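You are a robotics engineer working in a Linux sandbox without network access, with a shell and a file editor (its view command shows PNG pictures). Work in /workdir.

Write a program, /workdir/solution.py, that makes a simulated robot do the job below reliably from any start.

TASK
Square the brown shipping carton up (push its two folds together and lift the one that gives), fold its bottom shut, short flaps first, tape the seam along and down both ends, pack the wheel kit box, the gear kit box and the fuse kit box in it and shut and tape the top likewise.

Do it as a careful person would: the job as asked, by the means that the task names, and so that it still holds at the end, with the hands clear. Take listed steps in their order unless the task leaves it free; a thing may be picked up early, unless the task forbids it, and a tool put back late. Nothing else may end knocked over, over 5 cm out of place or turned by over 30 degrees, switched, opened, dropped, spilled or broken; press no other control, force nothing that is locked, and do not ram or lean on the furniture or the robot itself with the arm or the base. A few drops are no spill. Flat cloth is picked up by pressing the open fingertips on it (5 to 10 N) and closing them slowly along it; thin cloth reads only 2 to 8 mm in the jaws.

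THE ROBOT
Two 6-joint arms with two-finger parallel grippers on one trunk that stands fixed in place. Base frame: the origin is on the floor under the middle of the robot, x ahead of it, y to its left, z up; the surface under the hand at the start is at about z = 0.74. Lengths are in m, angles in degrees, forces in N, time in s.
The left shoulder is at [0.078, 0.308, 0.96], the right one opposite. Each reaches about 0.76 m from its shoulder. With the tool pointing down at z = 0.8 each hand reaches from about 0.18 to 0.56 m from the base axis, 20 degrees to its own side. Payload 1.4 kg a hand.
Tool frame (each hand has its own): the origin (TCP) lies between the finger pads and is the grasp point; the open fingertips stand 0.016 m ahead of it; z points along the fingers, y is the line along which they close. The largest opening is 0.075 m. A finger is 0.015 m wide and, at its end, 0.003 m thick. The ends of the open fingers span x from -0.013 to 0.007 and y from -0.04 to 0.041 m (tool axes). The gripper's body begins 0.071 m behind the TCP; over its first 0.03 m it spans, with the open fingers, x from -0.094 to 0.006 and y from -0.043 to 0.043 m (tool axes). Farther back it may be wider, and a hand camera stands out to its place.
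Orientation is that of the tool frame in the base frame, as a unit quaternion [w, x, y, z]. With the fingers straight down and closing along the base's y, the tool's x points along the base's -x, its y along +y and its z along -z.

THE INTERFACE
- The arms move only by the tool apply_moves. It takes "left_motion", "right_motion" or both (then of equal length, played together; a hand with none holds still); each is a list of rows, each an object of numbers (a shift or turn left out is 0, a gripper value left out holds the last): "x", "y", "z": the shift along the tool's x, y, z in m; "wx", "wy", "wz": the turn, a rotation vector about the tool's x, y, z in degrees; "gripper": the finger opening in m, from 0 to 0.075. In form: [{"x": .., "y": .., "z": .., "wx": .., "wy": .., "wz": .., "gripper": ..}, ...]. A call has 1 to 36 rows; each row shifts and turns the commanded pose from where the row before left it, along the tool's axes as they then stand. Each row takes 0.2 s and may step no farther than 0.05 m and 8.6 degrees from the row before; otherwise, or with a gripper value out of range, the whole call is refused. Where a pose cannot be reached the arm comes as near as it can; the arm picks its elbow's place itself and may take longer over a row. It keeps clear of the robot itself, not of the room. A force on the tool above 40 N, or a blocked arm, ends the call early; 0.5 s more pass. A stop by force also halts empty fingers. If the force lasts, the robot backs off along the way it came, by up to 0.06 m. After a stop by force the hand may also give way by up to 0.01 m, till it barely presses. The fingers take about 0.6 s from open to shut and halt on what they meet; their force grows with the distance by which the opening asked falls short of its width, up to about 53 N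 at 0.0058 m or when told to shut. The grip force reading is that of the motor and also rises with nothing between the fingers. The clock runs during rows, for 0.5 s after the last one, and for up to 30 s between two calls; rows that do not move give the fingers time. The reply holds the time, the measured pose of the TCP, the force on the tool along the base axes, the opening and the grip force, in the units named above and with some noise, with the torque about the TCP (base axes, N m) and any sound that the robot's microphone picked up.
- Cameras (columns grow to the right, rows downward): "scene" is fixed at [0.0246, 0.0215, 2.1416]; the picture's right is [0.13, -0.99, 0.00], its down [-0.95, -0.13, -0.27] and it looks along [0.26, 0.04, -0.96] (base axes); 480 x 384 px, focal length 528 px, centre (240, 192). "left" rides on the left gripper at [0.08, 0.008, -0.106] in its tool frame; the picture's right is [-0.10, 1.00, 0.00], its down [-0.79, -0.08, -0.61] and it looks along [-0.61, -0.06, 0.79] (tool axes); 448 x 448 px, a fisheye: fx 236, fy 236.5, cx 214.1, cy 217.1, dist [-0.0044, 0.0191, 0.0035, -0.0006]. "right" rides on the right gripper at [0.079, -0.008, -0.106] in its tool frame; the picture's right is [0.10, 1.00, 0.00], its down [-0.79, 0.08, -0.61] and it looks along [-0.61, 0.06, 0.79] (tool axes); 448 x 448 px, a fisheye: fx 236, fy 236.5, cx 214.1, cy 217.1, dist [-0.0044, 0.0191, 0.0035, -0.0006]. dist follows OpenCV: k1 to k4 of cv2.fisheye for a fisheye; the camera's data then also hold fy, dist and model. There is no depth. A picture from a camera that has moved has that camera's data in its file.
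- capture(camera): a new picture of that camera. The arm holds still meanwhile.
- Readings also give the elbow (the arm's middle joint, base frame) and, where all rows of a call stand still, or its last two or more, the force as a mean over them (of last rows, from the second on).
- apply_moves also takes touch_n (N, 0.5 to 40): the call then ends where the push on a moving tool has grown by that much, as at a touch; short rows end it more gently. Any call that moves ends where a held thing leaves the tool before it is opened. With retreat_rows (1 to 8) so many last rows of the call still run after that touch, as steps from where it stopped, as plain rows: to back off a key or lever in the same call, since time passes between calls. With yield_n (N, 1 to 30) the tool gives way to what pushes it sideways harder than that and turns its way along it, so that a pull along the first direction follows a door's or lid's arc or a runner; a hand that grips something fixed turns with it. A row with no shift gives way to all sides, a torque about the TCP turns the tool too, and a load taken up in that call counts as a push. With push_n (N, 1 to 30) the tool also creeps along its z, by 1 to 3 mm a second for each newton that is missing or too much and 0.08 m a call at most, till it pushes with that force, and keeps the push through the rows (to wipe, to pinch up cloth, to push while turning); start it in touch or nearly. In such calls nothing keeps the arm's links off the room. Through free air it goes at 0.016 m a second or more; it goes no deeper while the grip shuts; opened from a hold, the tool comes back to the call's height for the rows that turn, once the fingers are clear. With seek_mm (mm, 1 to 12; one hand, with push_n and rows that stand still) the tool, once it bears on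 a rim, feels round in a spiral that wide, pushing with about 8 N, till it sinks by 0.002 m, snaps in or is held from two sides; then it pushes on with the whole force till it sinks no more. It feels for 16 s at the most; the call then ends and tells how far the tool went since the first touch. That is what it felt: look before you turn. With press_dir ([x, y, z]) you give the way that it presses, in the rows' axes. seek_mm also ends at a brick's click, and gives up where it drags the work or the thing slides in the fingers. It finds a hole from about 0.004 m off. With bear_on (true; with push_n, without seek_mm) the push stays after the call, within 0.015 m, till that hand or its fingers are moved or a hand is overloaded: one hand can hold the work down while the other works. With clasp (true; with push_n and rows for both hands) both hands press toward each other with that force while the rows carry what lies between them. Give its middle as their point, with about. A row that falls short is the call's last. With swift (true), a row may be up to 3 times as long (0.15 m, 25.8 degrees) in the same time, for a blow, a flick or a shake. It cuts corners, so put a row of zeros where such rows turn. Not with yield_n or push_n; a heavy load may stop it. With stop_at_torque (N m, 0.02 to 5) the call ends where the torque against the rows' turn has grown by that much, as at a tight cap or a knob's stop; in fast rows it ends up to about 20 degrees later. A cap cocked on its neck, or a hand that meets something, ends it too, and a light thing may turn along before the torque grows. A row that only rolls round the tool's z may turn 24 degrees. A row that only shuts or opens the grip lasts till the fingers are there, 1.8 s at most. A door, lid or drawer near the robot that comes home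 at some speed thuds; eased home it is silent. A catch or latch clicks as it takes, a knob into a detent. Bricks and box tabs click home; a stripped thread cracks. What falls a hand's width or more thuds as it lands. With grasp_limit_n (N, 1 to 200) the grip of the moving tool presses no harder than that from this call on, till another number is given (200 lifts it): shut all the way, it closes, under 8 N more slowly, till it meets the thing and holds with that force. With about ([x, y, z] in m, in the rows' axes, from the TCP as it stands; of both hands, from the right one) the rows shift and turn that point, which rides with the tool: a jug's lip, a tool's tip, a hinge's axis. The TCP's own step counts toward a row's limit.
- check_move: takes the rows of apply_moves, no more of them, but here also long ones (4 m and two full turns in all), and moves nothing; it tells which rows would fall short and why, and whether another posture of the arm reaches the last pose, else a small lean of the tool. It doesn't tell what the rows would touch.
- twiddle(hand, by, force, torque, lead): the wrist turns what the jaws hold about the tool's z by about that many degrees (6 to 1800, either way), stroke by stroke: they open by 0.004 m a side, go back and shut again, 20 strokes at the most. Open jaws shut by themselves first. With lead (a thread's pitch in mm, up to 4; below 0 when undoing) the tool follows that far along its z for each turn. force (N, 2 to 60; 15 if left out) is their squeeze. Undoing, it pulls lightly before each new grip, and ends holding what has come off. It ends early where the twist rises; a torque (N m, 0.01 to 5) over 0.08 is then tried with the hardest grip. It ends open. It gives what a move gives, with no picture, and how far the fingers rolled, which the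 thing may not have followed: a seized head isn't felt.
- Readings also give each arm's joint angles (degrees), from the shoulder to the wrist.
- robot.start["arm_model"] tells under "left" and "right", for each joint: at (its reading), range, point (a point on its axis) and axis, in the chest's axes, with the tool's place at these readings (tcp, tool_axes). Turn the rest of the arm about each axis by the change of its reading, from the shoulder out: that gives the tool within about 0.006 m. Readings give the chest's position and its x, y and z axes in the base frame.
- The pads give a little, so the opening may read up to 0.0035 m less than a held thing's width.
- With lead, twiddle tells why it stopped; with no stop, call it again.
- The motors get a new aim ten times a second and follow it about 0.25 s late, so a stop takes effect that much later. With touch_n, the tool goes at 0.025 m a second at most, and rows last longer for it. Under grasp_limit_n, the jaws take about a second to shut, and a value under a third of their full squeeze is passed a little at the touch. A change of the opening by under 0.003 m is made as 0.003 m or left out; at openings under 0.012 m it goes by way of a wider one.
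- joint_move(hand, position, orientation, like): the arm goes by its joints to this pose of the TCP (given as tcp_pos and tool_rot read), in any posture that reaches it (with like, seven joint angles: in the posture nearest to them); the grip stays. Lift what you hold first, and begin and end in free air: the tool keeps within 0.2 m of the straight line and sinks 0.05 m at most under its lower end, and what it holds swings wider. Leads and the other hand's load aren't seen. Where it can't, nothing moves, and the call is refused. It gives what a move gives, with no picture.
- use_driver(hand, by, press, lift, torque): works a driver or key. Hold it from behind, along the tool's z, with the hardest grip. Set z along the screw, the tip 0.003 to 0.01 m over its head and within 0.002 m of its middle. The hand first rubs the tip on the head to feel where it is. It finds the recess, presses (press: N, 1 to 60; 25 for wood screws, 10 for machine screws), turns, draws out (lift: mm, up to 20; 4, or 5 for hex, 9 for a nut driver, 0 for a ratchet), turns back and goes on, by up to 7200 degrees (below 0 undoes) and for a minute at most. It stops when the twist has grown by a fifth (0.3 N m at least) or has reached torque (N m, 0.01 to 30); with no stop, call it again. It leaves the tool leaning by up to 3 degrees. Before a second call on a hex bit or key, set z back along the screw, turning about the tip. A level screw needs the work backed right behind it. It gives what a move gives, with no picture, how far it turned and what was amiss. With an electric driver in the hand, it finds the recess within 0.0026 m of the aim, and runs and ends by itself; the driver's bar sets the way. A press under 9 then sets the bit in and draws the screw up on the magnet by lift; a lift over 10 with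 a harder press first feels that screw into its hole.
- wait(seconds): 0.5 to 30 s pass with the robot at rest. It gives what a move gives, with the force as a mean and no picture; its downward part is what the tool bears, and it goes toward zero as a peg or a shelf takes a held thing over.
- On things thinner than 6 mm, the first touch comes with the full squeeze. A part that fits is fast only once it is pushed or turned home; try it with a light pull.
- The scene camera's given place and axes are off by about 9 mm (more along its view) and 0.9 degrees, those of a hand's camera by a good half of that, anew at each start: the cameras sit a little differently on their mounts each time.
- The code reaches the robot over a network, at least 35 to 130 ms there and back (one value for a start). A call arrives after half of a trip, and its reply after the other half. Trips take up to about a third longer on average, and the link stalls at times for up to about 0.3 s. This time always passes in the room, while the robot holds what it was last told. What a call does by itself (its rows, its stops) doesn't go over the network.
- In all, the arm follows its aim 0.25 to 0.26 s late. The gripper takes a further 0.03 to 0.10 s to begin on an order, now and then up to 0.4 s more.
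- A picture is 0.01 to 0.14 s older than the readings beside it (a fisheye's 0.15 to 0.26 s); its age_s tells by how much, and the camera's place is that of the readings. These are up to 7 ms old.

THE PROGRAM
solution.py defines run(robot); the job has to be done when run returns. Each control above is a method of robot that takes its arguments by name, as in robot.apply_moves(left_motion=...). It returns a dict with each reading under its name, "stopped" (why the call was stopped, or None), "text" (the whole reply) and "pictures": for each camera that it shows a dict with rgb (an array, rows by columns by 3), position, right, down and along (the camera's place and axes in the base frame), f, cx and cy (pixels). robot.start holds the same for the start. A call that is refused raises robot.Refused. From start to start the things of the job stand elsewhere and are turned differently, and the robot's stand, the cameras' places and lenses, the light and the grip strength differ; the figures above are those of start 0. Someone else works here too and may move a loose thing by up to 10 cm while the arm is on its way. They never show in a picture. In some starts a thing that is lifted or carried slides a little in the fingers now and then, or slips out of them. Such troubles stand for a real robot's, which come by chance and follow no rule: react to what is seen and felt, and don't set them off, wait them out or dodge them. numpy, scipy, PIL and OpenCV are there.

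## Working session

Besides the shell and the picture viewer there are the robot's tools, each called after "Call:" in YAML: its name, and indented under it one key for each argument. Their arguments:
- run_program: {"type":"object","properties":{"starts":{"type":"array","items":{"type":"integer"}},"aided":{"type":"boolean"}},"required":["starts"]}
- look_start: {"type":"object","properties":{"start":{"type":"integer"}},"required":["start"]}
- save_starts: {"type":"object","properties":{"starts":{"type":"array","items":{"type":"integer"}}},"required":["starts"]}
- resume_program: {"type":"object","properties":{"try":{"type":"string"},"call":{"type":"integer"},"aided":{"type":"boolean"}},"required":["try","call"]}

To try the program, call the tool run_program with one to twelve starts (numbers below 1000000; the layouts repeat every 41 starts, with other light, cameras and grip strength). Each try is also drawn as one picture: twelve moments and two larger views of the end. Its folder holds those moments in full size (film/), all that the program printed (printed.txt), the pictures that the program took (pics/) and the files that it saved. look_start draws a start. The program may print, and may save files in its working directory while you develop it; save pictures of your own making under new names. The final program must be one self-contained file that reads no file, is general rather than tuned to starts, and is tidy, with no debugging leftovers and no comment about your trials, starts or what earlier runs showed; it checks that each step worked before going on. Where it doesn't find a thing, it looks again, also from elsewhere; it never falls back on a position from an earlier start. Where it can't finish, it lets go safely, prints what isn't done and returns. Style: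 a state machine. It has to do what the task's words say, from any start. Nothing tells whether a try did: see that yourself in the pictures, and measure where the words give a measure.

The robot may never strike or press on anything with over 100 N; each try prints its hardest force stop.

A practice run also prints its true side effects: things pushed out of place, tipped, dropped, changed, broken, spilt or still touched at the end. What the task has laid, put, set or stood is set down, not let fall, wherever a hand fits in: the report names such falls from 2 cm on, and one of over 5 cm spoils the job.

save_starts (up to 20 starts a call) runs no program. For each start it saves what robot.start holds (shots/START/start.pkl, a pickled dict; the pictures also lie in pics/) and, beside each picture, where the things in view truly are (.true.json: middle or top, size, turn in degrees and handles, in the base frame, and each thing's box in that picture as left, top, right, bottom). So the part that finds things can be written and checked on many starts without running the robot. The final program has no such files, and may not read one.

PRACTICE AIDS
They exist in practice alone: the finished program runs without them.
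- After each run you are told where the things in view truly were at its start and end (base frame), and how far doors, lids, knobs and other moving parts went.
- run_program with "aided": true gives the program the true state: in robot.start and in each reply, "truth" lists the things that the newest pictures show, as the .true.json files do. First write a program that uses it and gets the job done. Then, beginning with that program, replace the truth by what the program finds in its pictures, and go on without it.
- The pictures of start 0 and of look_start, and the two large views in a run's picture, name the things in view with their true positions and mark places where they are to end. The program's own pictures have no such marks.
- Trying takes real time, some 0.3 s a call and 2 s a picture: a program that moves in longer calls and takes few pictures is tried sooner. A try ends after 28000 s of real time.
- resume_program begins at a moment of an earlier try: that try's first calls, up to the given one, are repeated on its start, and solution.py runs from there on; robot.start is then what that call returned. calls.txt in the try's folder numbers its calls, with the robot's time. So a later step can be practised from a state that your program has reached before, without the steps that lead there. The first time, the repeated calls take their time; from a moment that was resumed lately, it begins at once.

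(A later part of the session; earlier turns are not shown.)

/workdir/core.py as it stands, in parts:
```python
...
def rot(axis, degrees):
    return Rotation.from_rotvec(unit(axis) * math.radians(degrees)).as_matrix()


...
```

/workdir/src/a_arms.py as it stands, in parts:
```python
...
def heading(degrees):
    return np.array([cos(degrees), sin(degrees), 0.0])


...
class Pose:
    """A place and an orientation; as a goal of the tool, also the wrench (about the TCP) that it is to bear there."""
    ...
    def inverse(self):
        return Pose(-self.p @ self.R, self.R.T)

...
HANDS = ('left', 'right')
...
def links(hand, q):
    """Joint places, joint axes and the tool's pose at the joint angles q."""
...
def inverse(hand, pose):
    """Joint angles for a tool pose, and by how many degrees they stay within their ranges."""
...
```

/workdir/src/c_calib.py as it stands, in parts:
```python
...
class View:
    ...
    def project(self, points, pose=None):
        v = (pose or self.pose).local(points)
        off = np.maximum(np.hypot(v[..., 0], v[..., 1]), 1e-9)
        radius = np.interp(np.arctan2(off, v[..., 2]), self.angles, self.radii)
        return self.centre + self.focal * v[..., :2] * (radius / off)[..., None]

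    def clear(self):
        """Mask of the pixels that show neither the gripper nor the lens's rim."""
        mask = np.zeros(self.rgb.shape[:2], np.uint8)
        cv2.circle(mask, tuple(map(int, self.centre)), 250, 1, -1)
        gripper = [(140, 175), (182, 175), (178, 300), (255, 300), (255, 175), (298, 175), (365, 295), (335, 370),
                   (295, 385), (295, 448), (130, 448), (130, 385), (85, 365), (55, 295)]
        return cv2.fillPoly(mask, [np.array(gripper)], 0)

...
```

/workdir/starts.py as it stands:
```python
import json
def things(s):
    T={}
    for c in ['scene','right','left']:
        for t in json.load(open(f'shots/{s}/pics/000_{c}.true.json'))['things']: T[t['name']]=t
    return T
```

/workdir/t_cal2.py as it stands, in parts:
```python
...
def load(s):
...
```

View /workdir/v/a.png

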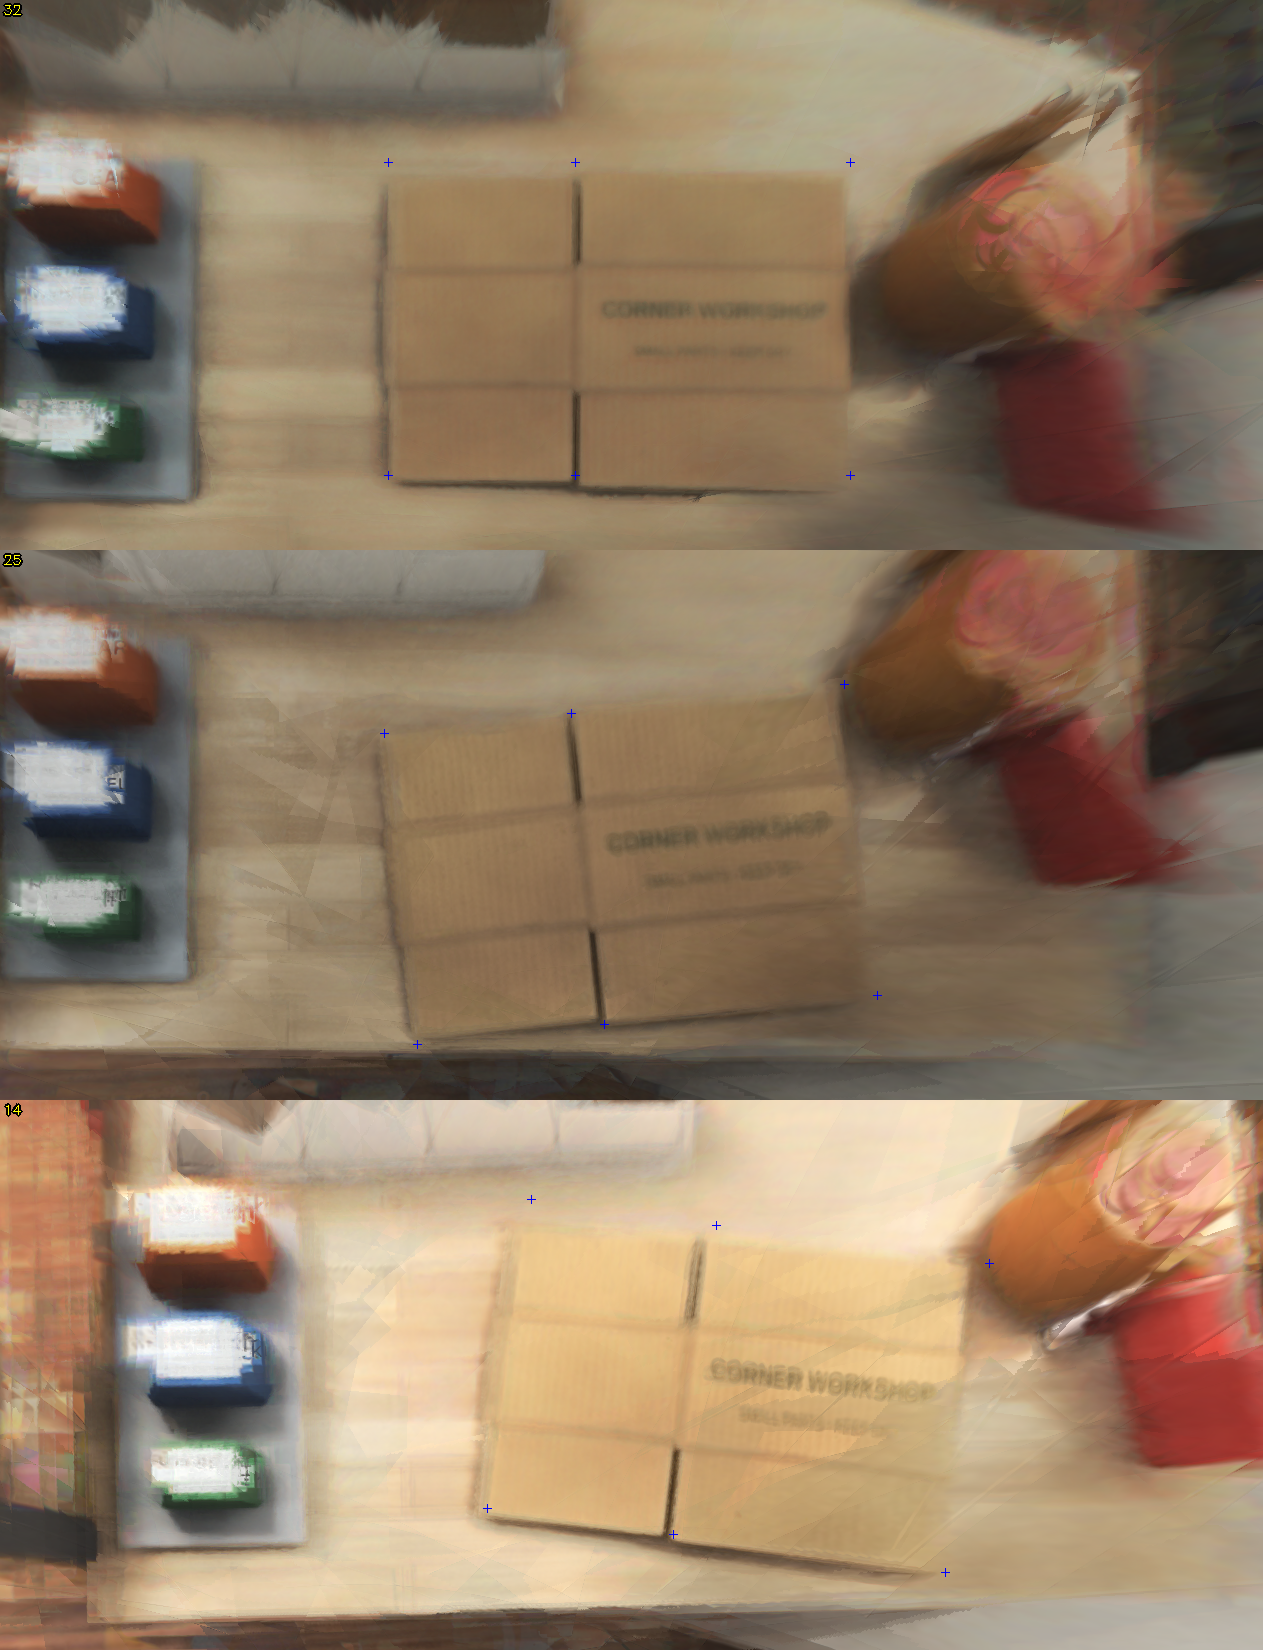

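```bash
cd /workdir; cat > /tmp/a.py <<'E'
exec(open('/workdir/t_cal2.py').read().split("if __name__")[0])
from starts import things
def top(v,z,x0,x1,y0,y1,res):
    xs=np.arange(x1,x0,-res); ys=np.arange(y1,y0,-res)
    P=np.stack(list(np.meshgrid(xs,ys,indexing='ij'))+[np.full((len(xs),len(ys)),z)],-1)
    uv=v.project(P).astype(np.float32)
    return cv2.remap(v.rgb,uv[...,0],uv[...,1],cv2.INTER_LINEAR).astype(np.float32).mean(2),cv2.remap(v.clear(),uv[...,0],uv[...,1],cv2.INTER_NEAREST)>0
for s in (32,25,14):
    V,M=load(s)
    for v,(p,R) in zip(V,pickle.load(open('/tmp/poses%d.pkl'%s,'rb'))): v.pose=Pose(p,R)
    T=things(s); c=T['brown shipping carton']; u=heading(c['yaw']); w=np.cross(Z,u); C=np.array(c['centre'])
    for name,P in (('text',C+0.15*u),('slotF',C+0.04*u-0.085*w),('slotB',C+0.04*u+0.085*w),('wood',C-0.18*u)):
        best=[]
        for z in np.arange(0.725,0.775,0.002):
            I=[top(v,z,P[0]-0.05,P[0]+0.05,P[1]-0.05,P[1]+0.05,0.001) for v in V]
            A=[i-cv2.GaussianBlur(i,(0,0),5) for i,m in I if m.all()]; A=np.array([a/a.std() for a in A])
            best.append((A.mean(0).std(),z))
        print(s,name,'ncc %.2f z %.3f'%max(best),end=' | ')
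    print()
    D=pickle.load(open('runs/044_start%s/data.pkl'%s,'rb')); S=pickle.load(open('shots/%d/start.pkl'%s,'rb')); print(S['chest position'],S['chest axes'])
    for h in HANDS:
        m=S['arm_model'][h]; q=np.delete(m['at'],2); pts,ax,tool=links(h,q); print('  ',h,(1000*(tool.p-[0,0,0.96]-m['tcp'])).round(1),(1000*(tool.p-S[h+'_tcp_pos'])).round(1),'dq',np.round(np.mean([inverse(h,Pose(d['reading'][h+'_tcp_pos'],Rotation.from_quat(np.roll(d['reading'][h+'_tool_rot'],-1)).as_matrix()))[0]-np.delete(d['reading'][h+'_joint angles'],2) for d in D[1:] if d['h']==h],0),2),M[h].p.round(4))
E
python3 /tmp/a.py 2>&1 | grep -v -i warn | tail -13
```

```text
32 text ncc 0.65 z 0.745 | 32 slotF ncc 0.62 z 0.749 | 32 slotB ncc 0.61 z 0.747 | 32 wood ncc 0.77 z 0.733 | 
[0.0001, 0.0, 0.9602] [[1.0, 0.0, 0.0], [0.0, 1.0, 0.0], [0.0, 0.0, 1.0]]
   left [-0.  -0.  -0.2] [-0.  -0.1  0. ] dq [-0.   -0.02 -0.02  0.05  0.01 -0.02] [ 0.0788  0.008  -0.1065]
   right [-0.1 -0.1 -0.2] [-0.2 -0.1 -0.1] dq [ 0.02 -0.03 -0.03  0.07 -0.    0.02] [ 0.0799 -0.0073 -0.1062]
25 text ncc 0.72 z 0.747 | 25 slotF ncc 0.64 z 0.749 | 25 slotB ncc 0.78 z 0.747 | 25 wood ncc 0.74 z 0.733 | 
[-0.0001, 0.0, 0.9602] [[1.0, -0.0004, 0.0], [0.0004, 1.0, 0.0], [0.0, 0.0, 1.0]]
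   left [ 0.  -0.  -0.2] [-0.1  0.2 -0.3] dq [-0.01 -0.02 -0.01  0.03 -0.01  0.  ] [ 0.0787  0.0086 -0.1068]
   right [ 0.1 -0.  -0.1] [-0.1  0.1 -0. ] dq [ 0.   -0.01 -0.04  0.07 -0.   -0.02] [ 0.0803 -0.0073 -0.1056]
14 text ncc 0.74 z 0.747 | 14 slotF ncc 0.69 z 0.751 | 14 slotB ncc 0.66 z 0.745 | 14 wood ncc 0.66 z 0.733 | 
[0.0001, 0.0, 0.9601] [[1.0, -0.0004, 0.0], [0.0004, 1.0, 0.0], [0.0, 0.0, 1.0]]
   left [ 0.   0.1 -0.2] [-0.2  0.3 -0.3] dq [-0.02 -0.03 -0.02  0.04  0.01 -0.02] [ 0.0777  0.009  -0.1064]
   right [-0.  -0.  -0.1] [ 0.2  0.1 -0.2] dq [ 0.01 -0.01 -0.04  0.06  0.01  0.03] [ 0.0794 -0.007  -0.1056]
```

```bash
cd /workdir; ls runs/042_start32/pics | head; python3 - <<'E'
import json,glob
f=sorted(glob.glob('runs/0[2-4]*_start32/pics/*true.json'))
print(len(f),f[-1:] )
E
grep -h "C \[" runs/033_start32/log.txt runs/029_start32/log.txt | head -5; cat runs/042_start32/pics/*scene.json | head -c 1500
```

```text
226_left.json
226_left.png
227_right.json
227_right.png
228_scene.json
228_scene.png
0 []
       C [0.366, -0.145, 0.866] y-46.0 t90 Bb=-0 Bt=1 Bw=93 Fb=1 Ft=0 Lb=97 Lt=1 Lw=87 Rb=95 Rw=87
       C [0.384, -0.17, 0.866] y-31.0 t90 Bb=2 Bt=-0 Bw=92 Fb=91 Ft=1 Lb=97 Lt=1 Lw=88 Rb=95 Rt=-0 Rw=88
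       C [0.383, -0.171, 0.866] y-31.0 t90 Bb=2 Bt=-0 Bw=92 Fb=52 Ft=1 Lb=97 Lt=1 Lw=88 Rb=95 Rt=-0 Rw=88
       C [0.401, -0.141, 0.866] y-39.0 t90 Bb=12 Bt=2 Bw=93 Fb=90 Ft=-0 Lb=96 Lt=1 Lw=87 Rb=95 Rt=-0 Rw=87
       C [0.402, -0.137, 0.866] y-40.0 t90 Bb=12 Bt=2 Bw=93 Fb=53 Ft=-0 Lb=96 Lt=1 Lw=87 Rb=95 Rt=-0 Rw=87
{"position": [0.1307, 0.0611, 1.8203], "right": [0.0938, -0.9956, 0.0], "down": [-0.9656, -0.0909, -0.2438], "along": [0.2427, 0.0229, -0.9698], "f": 419.7, "cx": 240.0, "cy": 192.0, "age_s": 0.045}
```

```bash
cd /workdir; cat > t_anchor.py <<'E'
import pickle, sys, itertools
from core import *
from camlib import axes, project
def corners(t):
    c=np.array(t['centre']); s=np.array(t['size'])/2; R=rot(Z,t['yaw'])
    E=[(a,b,k) for a in np.linspace(-1,1,9) for b in (-1,1) for k in (-1,1)]; E+=[(b,a,k) for a,b,k in E]
    return c+(np.array(E)*s)@R.T
for s in (32,25,14):
    D=pickle.load(open('runs/044_start%s/data.pkl'%s,'rb')); R,T,Xp,cnt,pc=pickle.load(open('/tmp/ba%s.pkl'%s,'rb')); O=np.array([0.3,0,1.])
    obs=[(k,t) for k,d in enumerate(D) for t in d['truth'] if 'box' in t and 'size' in t and ('kit' in t['name'] or t['name'] in('oak board','sanding block','order board'))]
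    def res(x):
        G=Rotation.from_rotvec(np.radians(x[:3])).as_matrix(); r=[]
        for k,t in obs:
            uv=project(D[k]['pic'],corners(t),G@R[k],(1+x[6]/100)*G@(T[k]-O)+O+x[3:6]/1000); bb=np.array(t['box'])
            r.append((np.r_[uv.min(0)+x[7],uv.max(0)+x[8]]-bb)*((bb>0)&(bb<447)))
        return np.ravel(r)
    x=np.zeros(9)
    for sc in (5,1.5,0.6): x=optimize.least_squares(res,x,loss='cauchy',f_scale=sc,x_scale='jac').x
    r=res(x); print(s,len(obs),x.round(2),'median',np.median(np.abs(r[r!=0])).round(2),(np.abs(r)<1).mean().round(2))
    G=Rotation.from_rotvec(np.radians(x[:3])).as_matrix(); P=(1+x[6]/100)*(Xp-O)@G.T+O+x[3:6]/1000
    m=(pc>=4)&(np.abs(P[:,2]-0.74)<0.008)&(P[:,0]>0.27)&(P[:,0]<0.6); print('  table z',m.sum(),np.median(P[m,2]).round(4))
    pickle.dump((G@R,(1+x[6]/100)*(T-O)@G.T+O+x[3:6]/1000,P,cnt,pc),open('/tmp/true%s.pkl'%s,'wb'))
E
python3 t_anchor.py
```

```text
32 0 [0. 0. 0. 0. 0. 0. 0. 0. 0.] median nan nan
  table z 4 0.7431
25 0 [0. 0. 0. 0. 0. 0. 0. 0. 0.] median nan nan
  table z 11 0.7443
14 0 [0. 0. 0. 0. 0. 0. 0. 0. 0.] median nan nan
  table z 2 0.7417
numpy/_core/fromnumeric.py:3860: RuntimeWarning: Mean of empty slice.
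  return _methods._mean(a, axis=axis, dtype=dtype,
numpy/_core/_methods.py:144: RuntimeWarning: invalid value encountered in scalar divide
  ret = ret.dtype.type(ret / rcount)
/workdir/t_anchor.py:19: RuntimeWarning: Mean of empty slice.
  r=res(x); print(s,len(obs),x.round(2),'median',np.median(np.abs(r[r!=0])).round(2),(np.abs(r)<1).mean().round(2))
```

```bash
cd /workdir; ls; ls src exp; wc -l src/* core.py dev.py exp/common.py
```

```text
build.sh
camlib.py
core.py
dev.py
dry.py
ends.sh
exp
geo.py
geo2.py
gl.sh
kin.py
last.sh
lg.sh
lib0.py
lib1.py
old
pics
runs
shots
solution.py
src
start0
starts.py
t_anchor.py
t_ba.py
t_cal.py
t_cal2.py
t_camerr.py
t_clasp.py
t_fit.py
t_gun.py
t_scan.py
t_stiff.py
t_table.py
tools_view.py
v
vp.sh
exp:
c1.py
common.py
e1.py
e10.py
e11.py
e12.py
e13.py
e14.py
e15.py
e16.py
e17.py
e18.py
e19.py
e2.py
e20.py
e21.py
e22.py
e23.py
e24.py
e25.py
e26.py
e27.py
e28.py
e29.py
e3.py
e30.py
e31.py
e32.py
e33.py
e34.py
e4.py
e5.py
e6.py
e7.py
e8.py
e9.py

src:
a_arms.py
c_calib.py
  162 src/a_arms.py
   87 src/c_calib.py
  232 core.py
   60 dev.py
   59 exp/common.py
  600 total
```

```bash
cd /workdir; cat src/a_arms.py; cat src/c_calib.py
```

```text
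import itertools
import math

import cv2
import numpy as np
from scipy import ndimage, optimize
from scipy.spatial.transform import Rotation

# ---------------------------------------------------------------- geometry

X, Y, Z = np.eye(3)
DOWN = np.diag([-1.0, 1.0, -1.0])


def unit(v):
    v = np.asarray(v, float)
    return v / np.linalg.norm(v, axis=-1, keepdims=True)


def turned(degrees):
    return cv2.Rodrigues(np.radians(np.asarray(degrees, float)))[0]


def rot(axis, degrees):
    return turned(unit(axis) * degrees)


def rotvec(R):
    return np.degrees(Rotation.from_matrix(R).as_rotvec())


def sin(degrees):
    return math.sin(math.radians(degrees))


def cos(degrees):
    return math.cos(math.radians(degrees))


def heading(degrees):
    return np.array([cos(degrees), sin(degrees), 0.0])


def azimuth(v):
    return math.degrees(math.atan2(v[1], v[0]))


def wrap(degrees, period=360):
    return (degrees + period / 2) % period - period / 2


def down(yaw=0.0, pitch=0.0, side=0.0):
    """Fingers down, then leaning to the left by side and forward by pitch, then turned by yaw."""
    return rot(Z, yaw) @ rot(Y, -pitch) @ rot(X, side) @ DOWN


class Pose:
    """A place and an orientation; as a goal of the tool, also the wrench (about the TCP) that it is to bear there."""

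    def __init__(self, p, R, wrench=None):
        self.p, self.R = np.asarray(p, float), R
        self.wrench = np.zeros(6) if wrench is None else wrench

    def __matmul__(self, other):
        return Pose(self.at(other.p), self.R @ other.R)

    def inverse(self):
        return Pose(-self.p @ self.R, self.R.T)

    def at(self, local):
        return self.p + np.asarray(local, float) @ self.R.T

    def local(self, points):
        return (points - self.p) @ self.R

    def loaded(self, point, force):
        return Pose(self.p, self.R, self.wrench + np.r_[force, np.cross(point - self.p, force)])

    def shifted(self, by):
        return Pose(self.p + by, self.R, self.wrench)

    def free(self):
        return Pose(self.p, self.R)

    def toward(self, other, t):
        return Pose(self.p + t * (other.p - self.p), self.R @ turned(t * rotvec(self.R.T @ other.R)),
                    self.wrench + t * (other.wrench - self.wrench))


class Trouble(Exception):
    """A step did not go as planned."""


# ---------------------------------------------------------------- the arms

HANDS = ('left', 'right')
SIDE = {'left': 1, 'right': -1}
TIP = (0, 0, 0.016)
JOINT_RANGE = np.array([[-148, 148], [-88, 118], [24, 175], [-88, 88], [2, 178], [-118, 118]], float)
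UPPER_ARM, FOREARM, FOREARM_BEND, WRIST = 0.264, 0.25224, 13.76, 0.0738
HAND = np.array([0.044, 0.0, 0.1667])
HAND_WEIGHT, HAND_CENTRE = 12.0, (-0.035, 0, -0.125)
SOFTNESS = np.degrees(1 / np.array([70.0, 68.0, 65.0, 13.0, 12.0, 10.0]))  # of the motors, degrees per N m
GIVE = np.array([0.07, 0.07, 0.07, 1.0, 1.0, 1.0])  # behind the motors, unseen in the readings
FRICTION = np.array([0.36, 0.95, 0.95, 1.05, 0.85, 0.82])  # degrees by which a moving joint trails
PLAY = np.array([0.15, 0.05, 0.0, 0.2, 0.26, 0.38])
SAG = np.array([0.0, 0.0, 0.25, 0.0, 0.0, 0.0])


def shoulder(hand):
    return np.array([0.06, 0.3 * SIDE[hand], 0.96])


def links(hand, q):
    """Joint places, joint axes and the tool's pose at the joint angles q."""
    s = -SIDE[hand]
    R = rot(Z, s * q[0])
    across = R[:, 1]
    points = [shoulder(hand), shoulder(hand) + 0.02 * R[:, 0]]
    for angle, bend, length in zip(q[1:4], (0, FOREARM_BEND, 0), (UPPER_ARM, FOREARM, WRIST)):
        R = R @ rot(Y, angle)
        points.append(points[-1] + length * R @ [-sin(bend), 0, cos(bend)])
    tool = R @ rot(X, s * (q[4] - 90)) @ rot(Z, s * q[5])
    axes = [s * Z, across, across, across, s * R[:, 0], s * tool[:, 2]]
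    return np.array(points + points[-1:]), np.array(axes), Pose(points[-1] + tool @ HAND, tool)


def forward(hand, q):
    return links(hand, q)[2]


def inverse(hand, pose):
    """Joint angles for a tool pose, and by how many degrees they stay within their ranges."""
    s = -SIDE[hand]
    w = pose.at(-HAND) - shoulder(hand)
    yaw = azimuth(w)
    pitch, a, b = Rotation.from_matrix(rot(Z, -yaw) @ pose.R).as_euler('YXZ', degrees=True)
    if pitch < -30:
        pitch += 360
    out = math.hypot(w[0], w[1]) - 0.02 - WRIST * sin(pitch)
    up = w[2] - WRIST * cos(pitch)
    span = math.hypot(out, up)
    bend = math.acos(np.clip((span ** 2 - UPPER_ARM ** 2 - FOREARM ** 2) / (2 * UPPER_ARM * FOREARM), -1, 1))
    lift = math.atan2(out, up) - math.atan2(FOREARM * math.sin(bend), UPPER_ARM + FOREARM * math.cos(bend))
    q = np.array([s * yaw, math.degrees(lift), math.degrees(bend) + FOREARM_BEND, 0.0, 90 + s * a, s * b])
    q[3] = pitch - q[1] - q[2]
    margin = min((q - JOINT_RANGE[:, 0]).min(), (JOINT_RANGE[:, 1] - q).min(), (UPPER_ARM + FOREARM - span) * 1000)
    return q, margin


def bending(hand, q, wrench):
    """By how many degrees a load on the tool turns each motor, and how far each joint gives besides."""
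    points, axes, tool = links(hand, q)
    load = np.cross(axes, tool.p - points) @ wrench[:3] + axes @ wrench[3:]
    weight = -HAND_WEIGHT * np.cross(axes, tool.at(HAND_CENTRE) - points)[:, 2]
    return SOFTNESS * load, GIVE * (load + weight)


def touch(point, R, local=TIP, force=(0, 0, 0)):
    """The goal at which the tool's own point `local` lies at `point` and bears `force` there."""
    point = np.asarray(point, float)
    return Pose(point - R @ np.asarray(local, float), R).loaded(point, np.asarray(force, float))

# ---------------------------------------------------------------- pictures

class View:
    """A hand camera's picture, the joint angles that it was taken at, and the camera's pose."""

    def __init__(self, picture, hand, q):
        self.rgb, self.hand, self.q, self.pose = picture['rgb'], hand, q, None
        self.focal, self.centre = np.array([picture['f'], picture['fy']]), np.array([picture['cx'], picture['cy']])
        self.angles = np.linspace(0, 1.5, 400)
        self.radii = self.angles * np.polyval(np.r_[picture['dist'][::-1], 1], self.angles ** 2)

    def rays(self, pixels):
        """Directions in the camera's own axes."""
        v = (np.asarray(pixels, float) - self.centre) / self.focal
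        radius = np.maximum(np.linalg.norm(v, axis=-1, keepdims=True), 1e-9)
        angle = np.interp(radius, self.radii, self.angles)
        return np.concatenate([v / radius * np.sin(angle), np.cos(angle)], -1)

    def project(self, points, pose=None):
        v = (pose or self.pose).local(points)
        off = np.maximum(np.hypot(v[..., 0], v[..., 1]), 1e-9)
        radius = np.interp(np.arctan2(off, v[..., 2]), self.angles, self.radii)
        return self.centre + self.focal * v[..., :2] * (radius / off)[..., None]

    def clear(self):
        """Mask of the pixels that show neither the gripper nor the lens's rim."""
        mask = np.zeros(self.rgb.shape[:2], np.uint8)
        cv2.circle(mask, tuple(map(int, self.centre)), 250, 1, -1)
        gripper = [(140, 175), (182, 175), (178, 300), (255, 300), (255, 175), (298, 175), (365, 295), (335, 370),
                   (295, 385), (295, 448), (130, 448), (130, 385), (85, 365), (55, 295)]
        return cv2.fillPoly(mask, [np.array(gripper)], 0)

    def features(self):
        grey = cv2.createCLAHE(2.0, (6, 6)).apply(cv2.cvtColor(self.rgb, cv2.COLOR_RGB2GRAY))
        spots, marks = cv2.SIFT_create(1500, contrastThreshold=0.02).detectAndCompute(grey, self.clear())
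        return self.rays([spot.pt for spot in spots]), np.sqrt(marks / marks.sum(1, keepdims=True))


def camera_pose(hand, q, mount, errors):
    """The camera's pose, given the errors of the joints' zeros (6), of its mount's turn (3) and of its place (3)."""
    return forward(hand, q + errors[:6]) @ Pose(mount.p + errors[9:], mount.R @ turned(errors[6:9]))


def matches(views):
    """Spots of the room that two views share: the views' numbers and the ray in each."""
    found, out = [view.features() for view in views], []
    for i, j in itertools.combinations(range(len(views)), 2):
        likeness = found[i][1] @ found[j][1].T
        best = likeness.argmax(1)
        second, first = np.partition(likeness, -2, axis=1)[:, -2:].T
        good = (likeness.argmax(0)[best] == np.arange(len(best))) & (1 - first < 0.6 * (1 - second))
        out.append((np.full(good.sum(), i), np.full(good.sum(), j), found[i][0][good], found[j][0][best[good]]))
    return [np.concatenate(column) for column in zip(*out)]


def calibrate(views, mounts):
    """The errors of both arms (see camera_pose) with which all views agree best, and the share of spots that agree."""
    i, j, a, b = matches(views)
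    n, rows = len(views), np.arange(len(i))
    spread = np.r_[np.tile([1.0, 0.6, 0.6, 1.5, 1.5, 2.5] + [0.4] * 3 + [0.004] * 3, 2),
                   np.tile([0.2] * 3 + [0.0007] * 3, n)]
    x = np.zeros(len(spread))
    for scale in np.geomspace(0.08, 0.002, 12).tolist() + [0.002] * 4:
        R, p, chain = np.zeros((n, 3, 3)), np.zeros((n, 3)), np.c_[np.zeros((6 * n, 24)), np.eye(6 * n)]
        for k, view in enumerate(views):
            first = 12 * HANDS.index(view.hand)
            errors, slack = x[first:first + 12], x[24 + 6 * k:30 + 6 * k]
            pose = camera_pose(view.hand, view.q, mounts[view.hand], errors)
            R[k], p[k] = turned(slack[:3]) @ pose.R, pose.p + slack[3:]
            for m, step in enumerate(1e-3 * np.eye(12)):
                other = camera_pose(view.hand, view.q, mounts[view.hand], errors + step)
                chain[6 * k:6 * k + 6, first + m] = 1e3 * np.r_[rotvec(other.R @ pose.R.T), other.p - pose.p]
        u, v, base = np.einsum('nij,nj->ni', R[i], a), np.einsum('nij,nj->ni', R[j], b), p[j] - p[i]
        normal = np.cross(u, v)
        size = np.sqrt((np.cross(base, u) ** 2 + np.cross(base, v) ** 2).sum(1))
        miss = (base * normal).sum(1) / size
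        shift = normal / size[:, None] - base * (miss / (base ** 2).sum(1))[:, None]
        slope = np.zeros((len(i), n, 6))
        slope[rows, i] = np.c_[np.radians(np.cross(u, np.cross(v, base))) / size[:, None], -shift]
        slope[rows, j] = np.c_[np.radians(np.cross(v, np.cross(base, u))) / size[:, None], shift]
        weight = 1 / (scale * (1 + (miss / scale) ** 2))
        slope = slope.reshape(len(i), -1) * weight[:, None]
        x -= np.linalg.solve(chain.T @ (slope.T @ slope) @ chain + np.diag(spread ** -2),
                             chain.T @ (slope.T @ (miss * weight)) + x / spread ** 2)
    calibrate.slack = x[24:].reshape(n, 6)
    return {hand: x[12 * k:12 * k + 12] for k, hand in enumerate(HANDS)}, np.mean(np.abs(miss) < 0.004)
```

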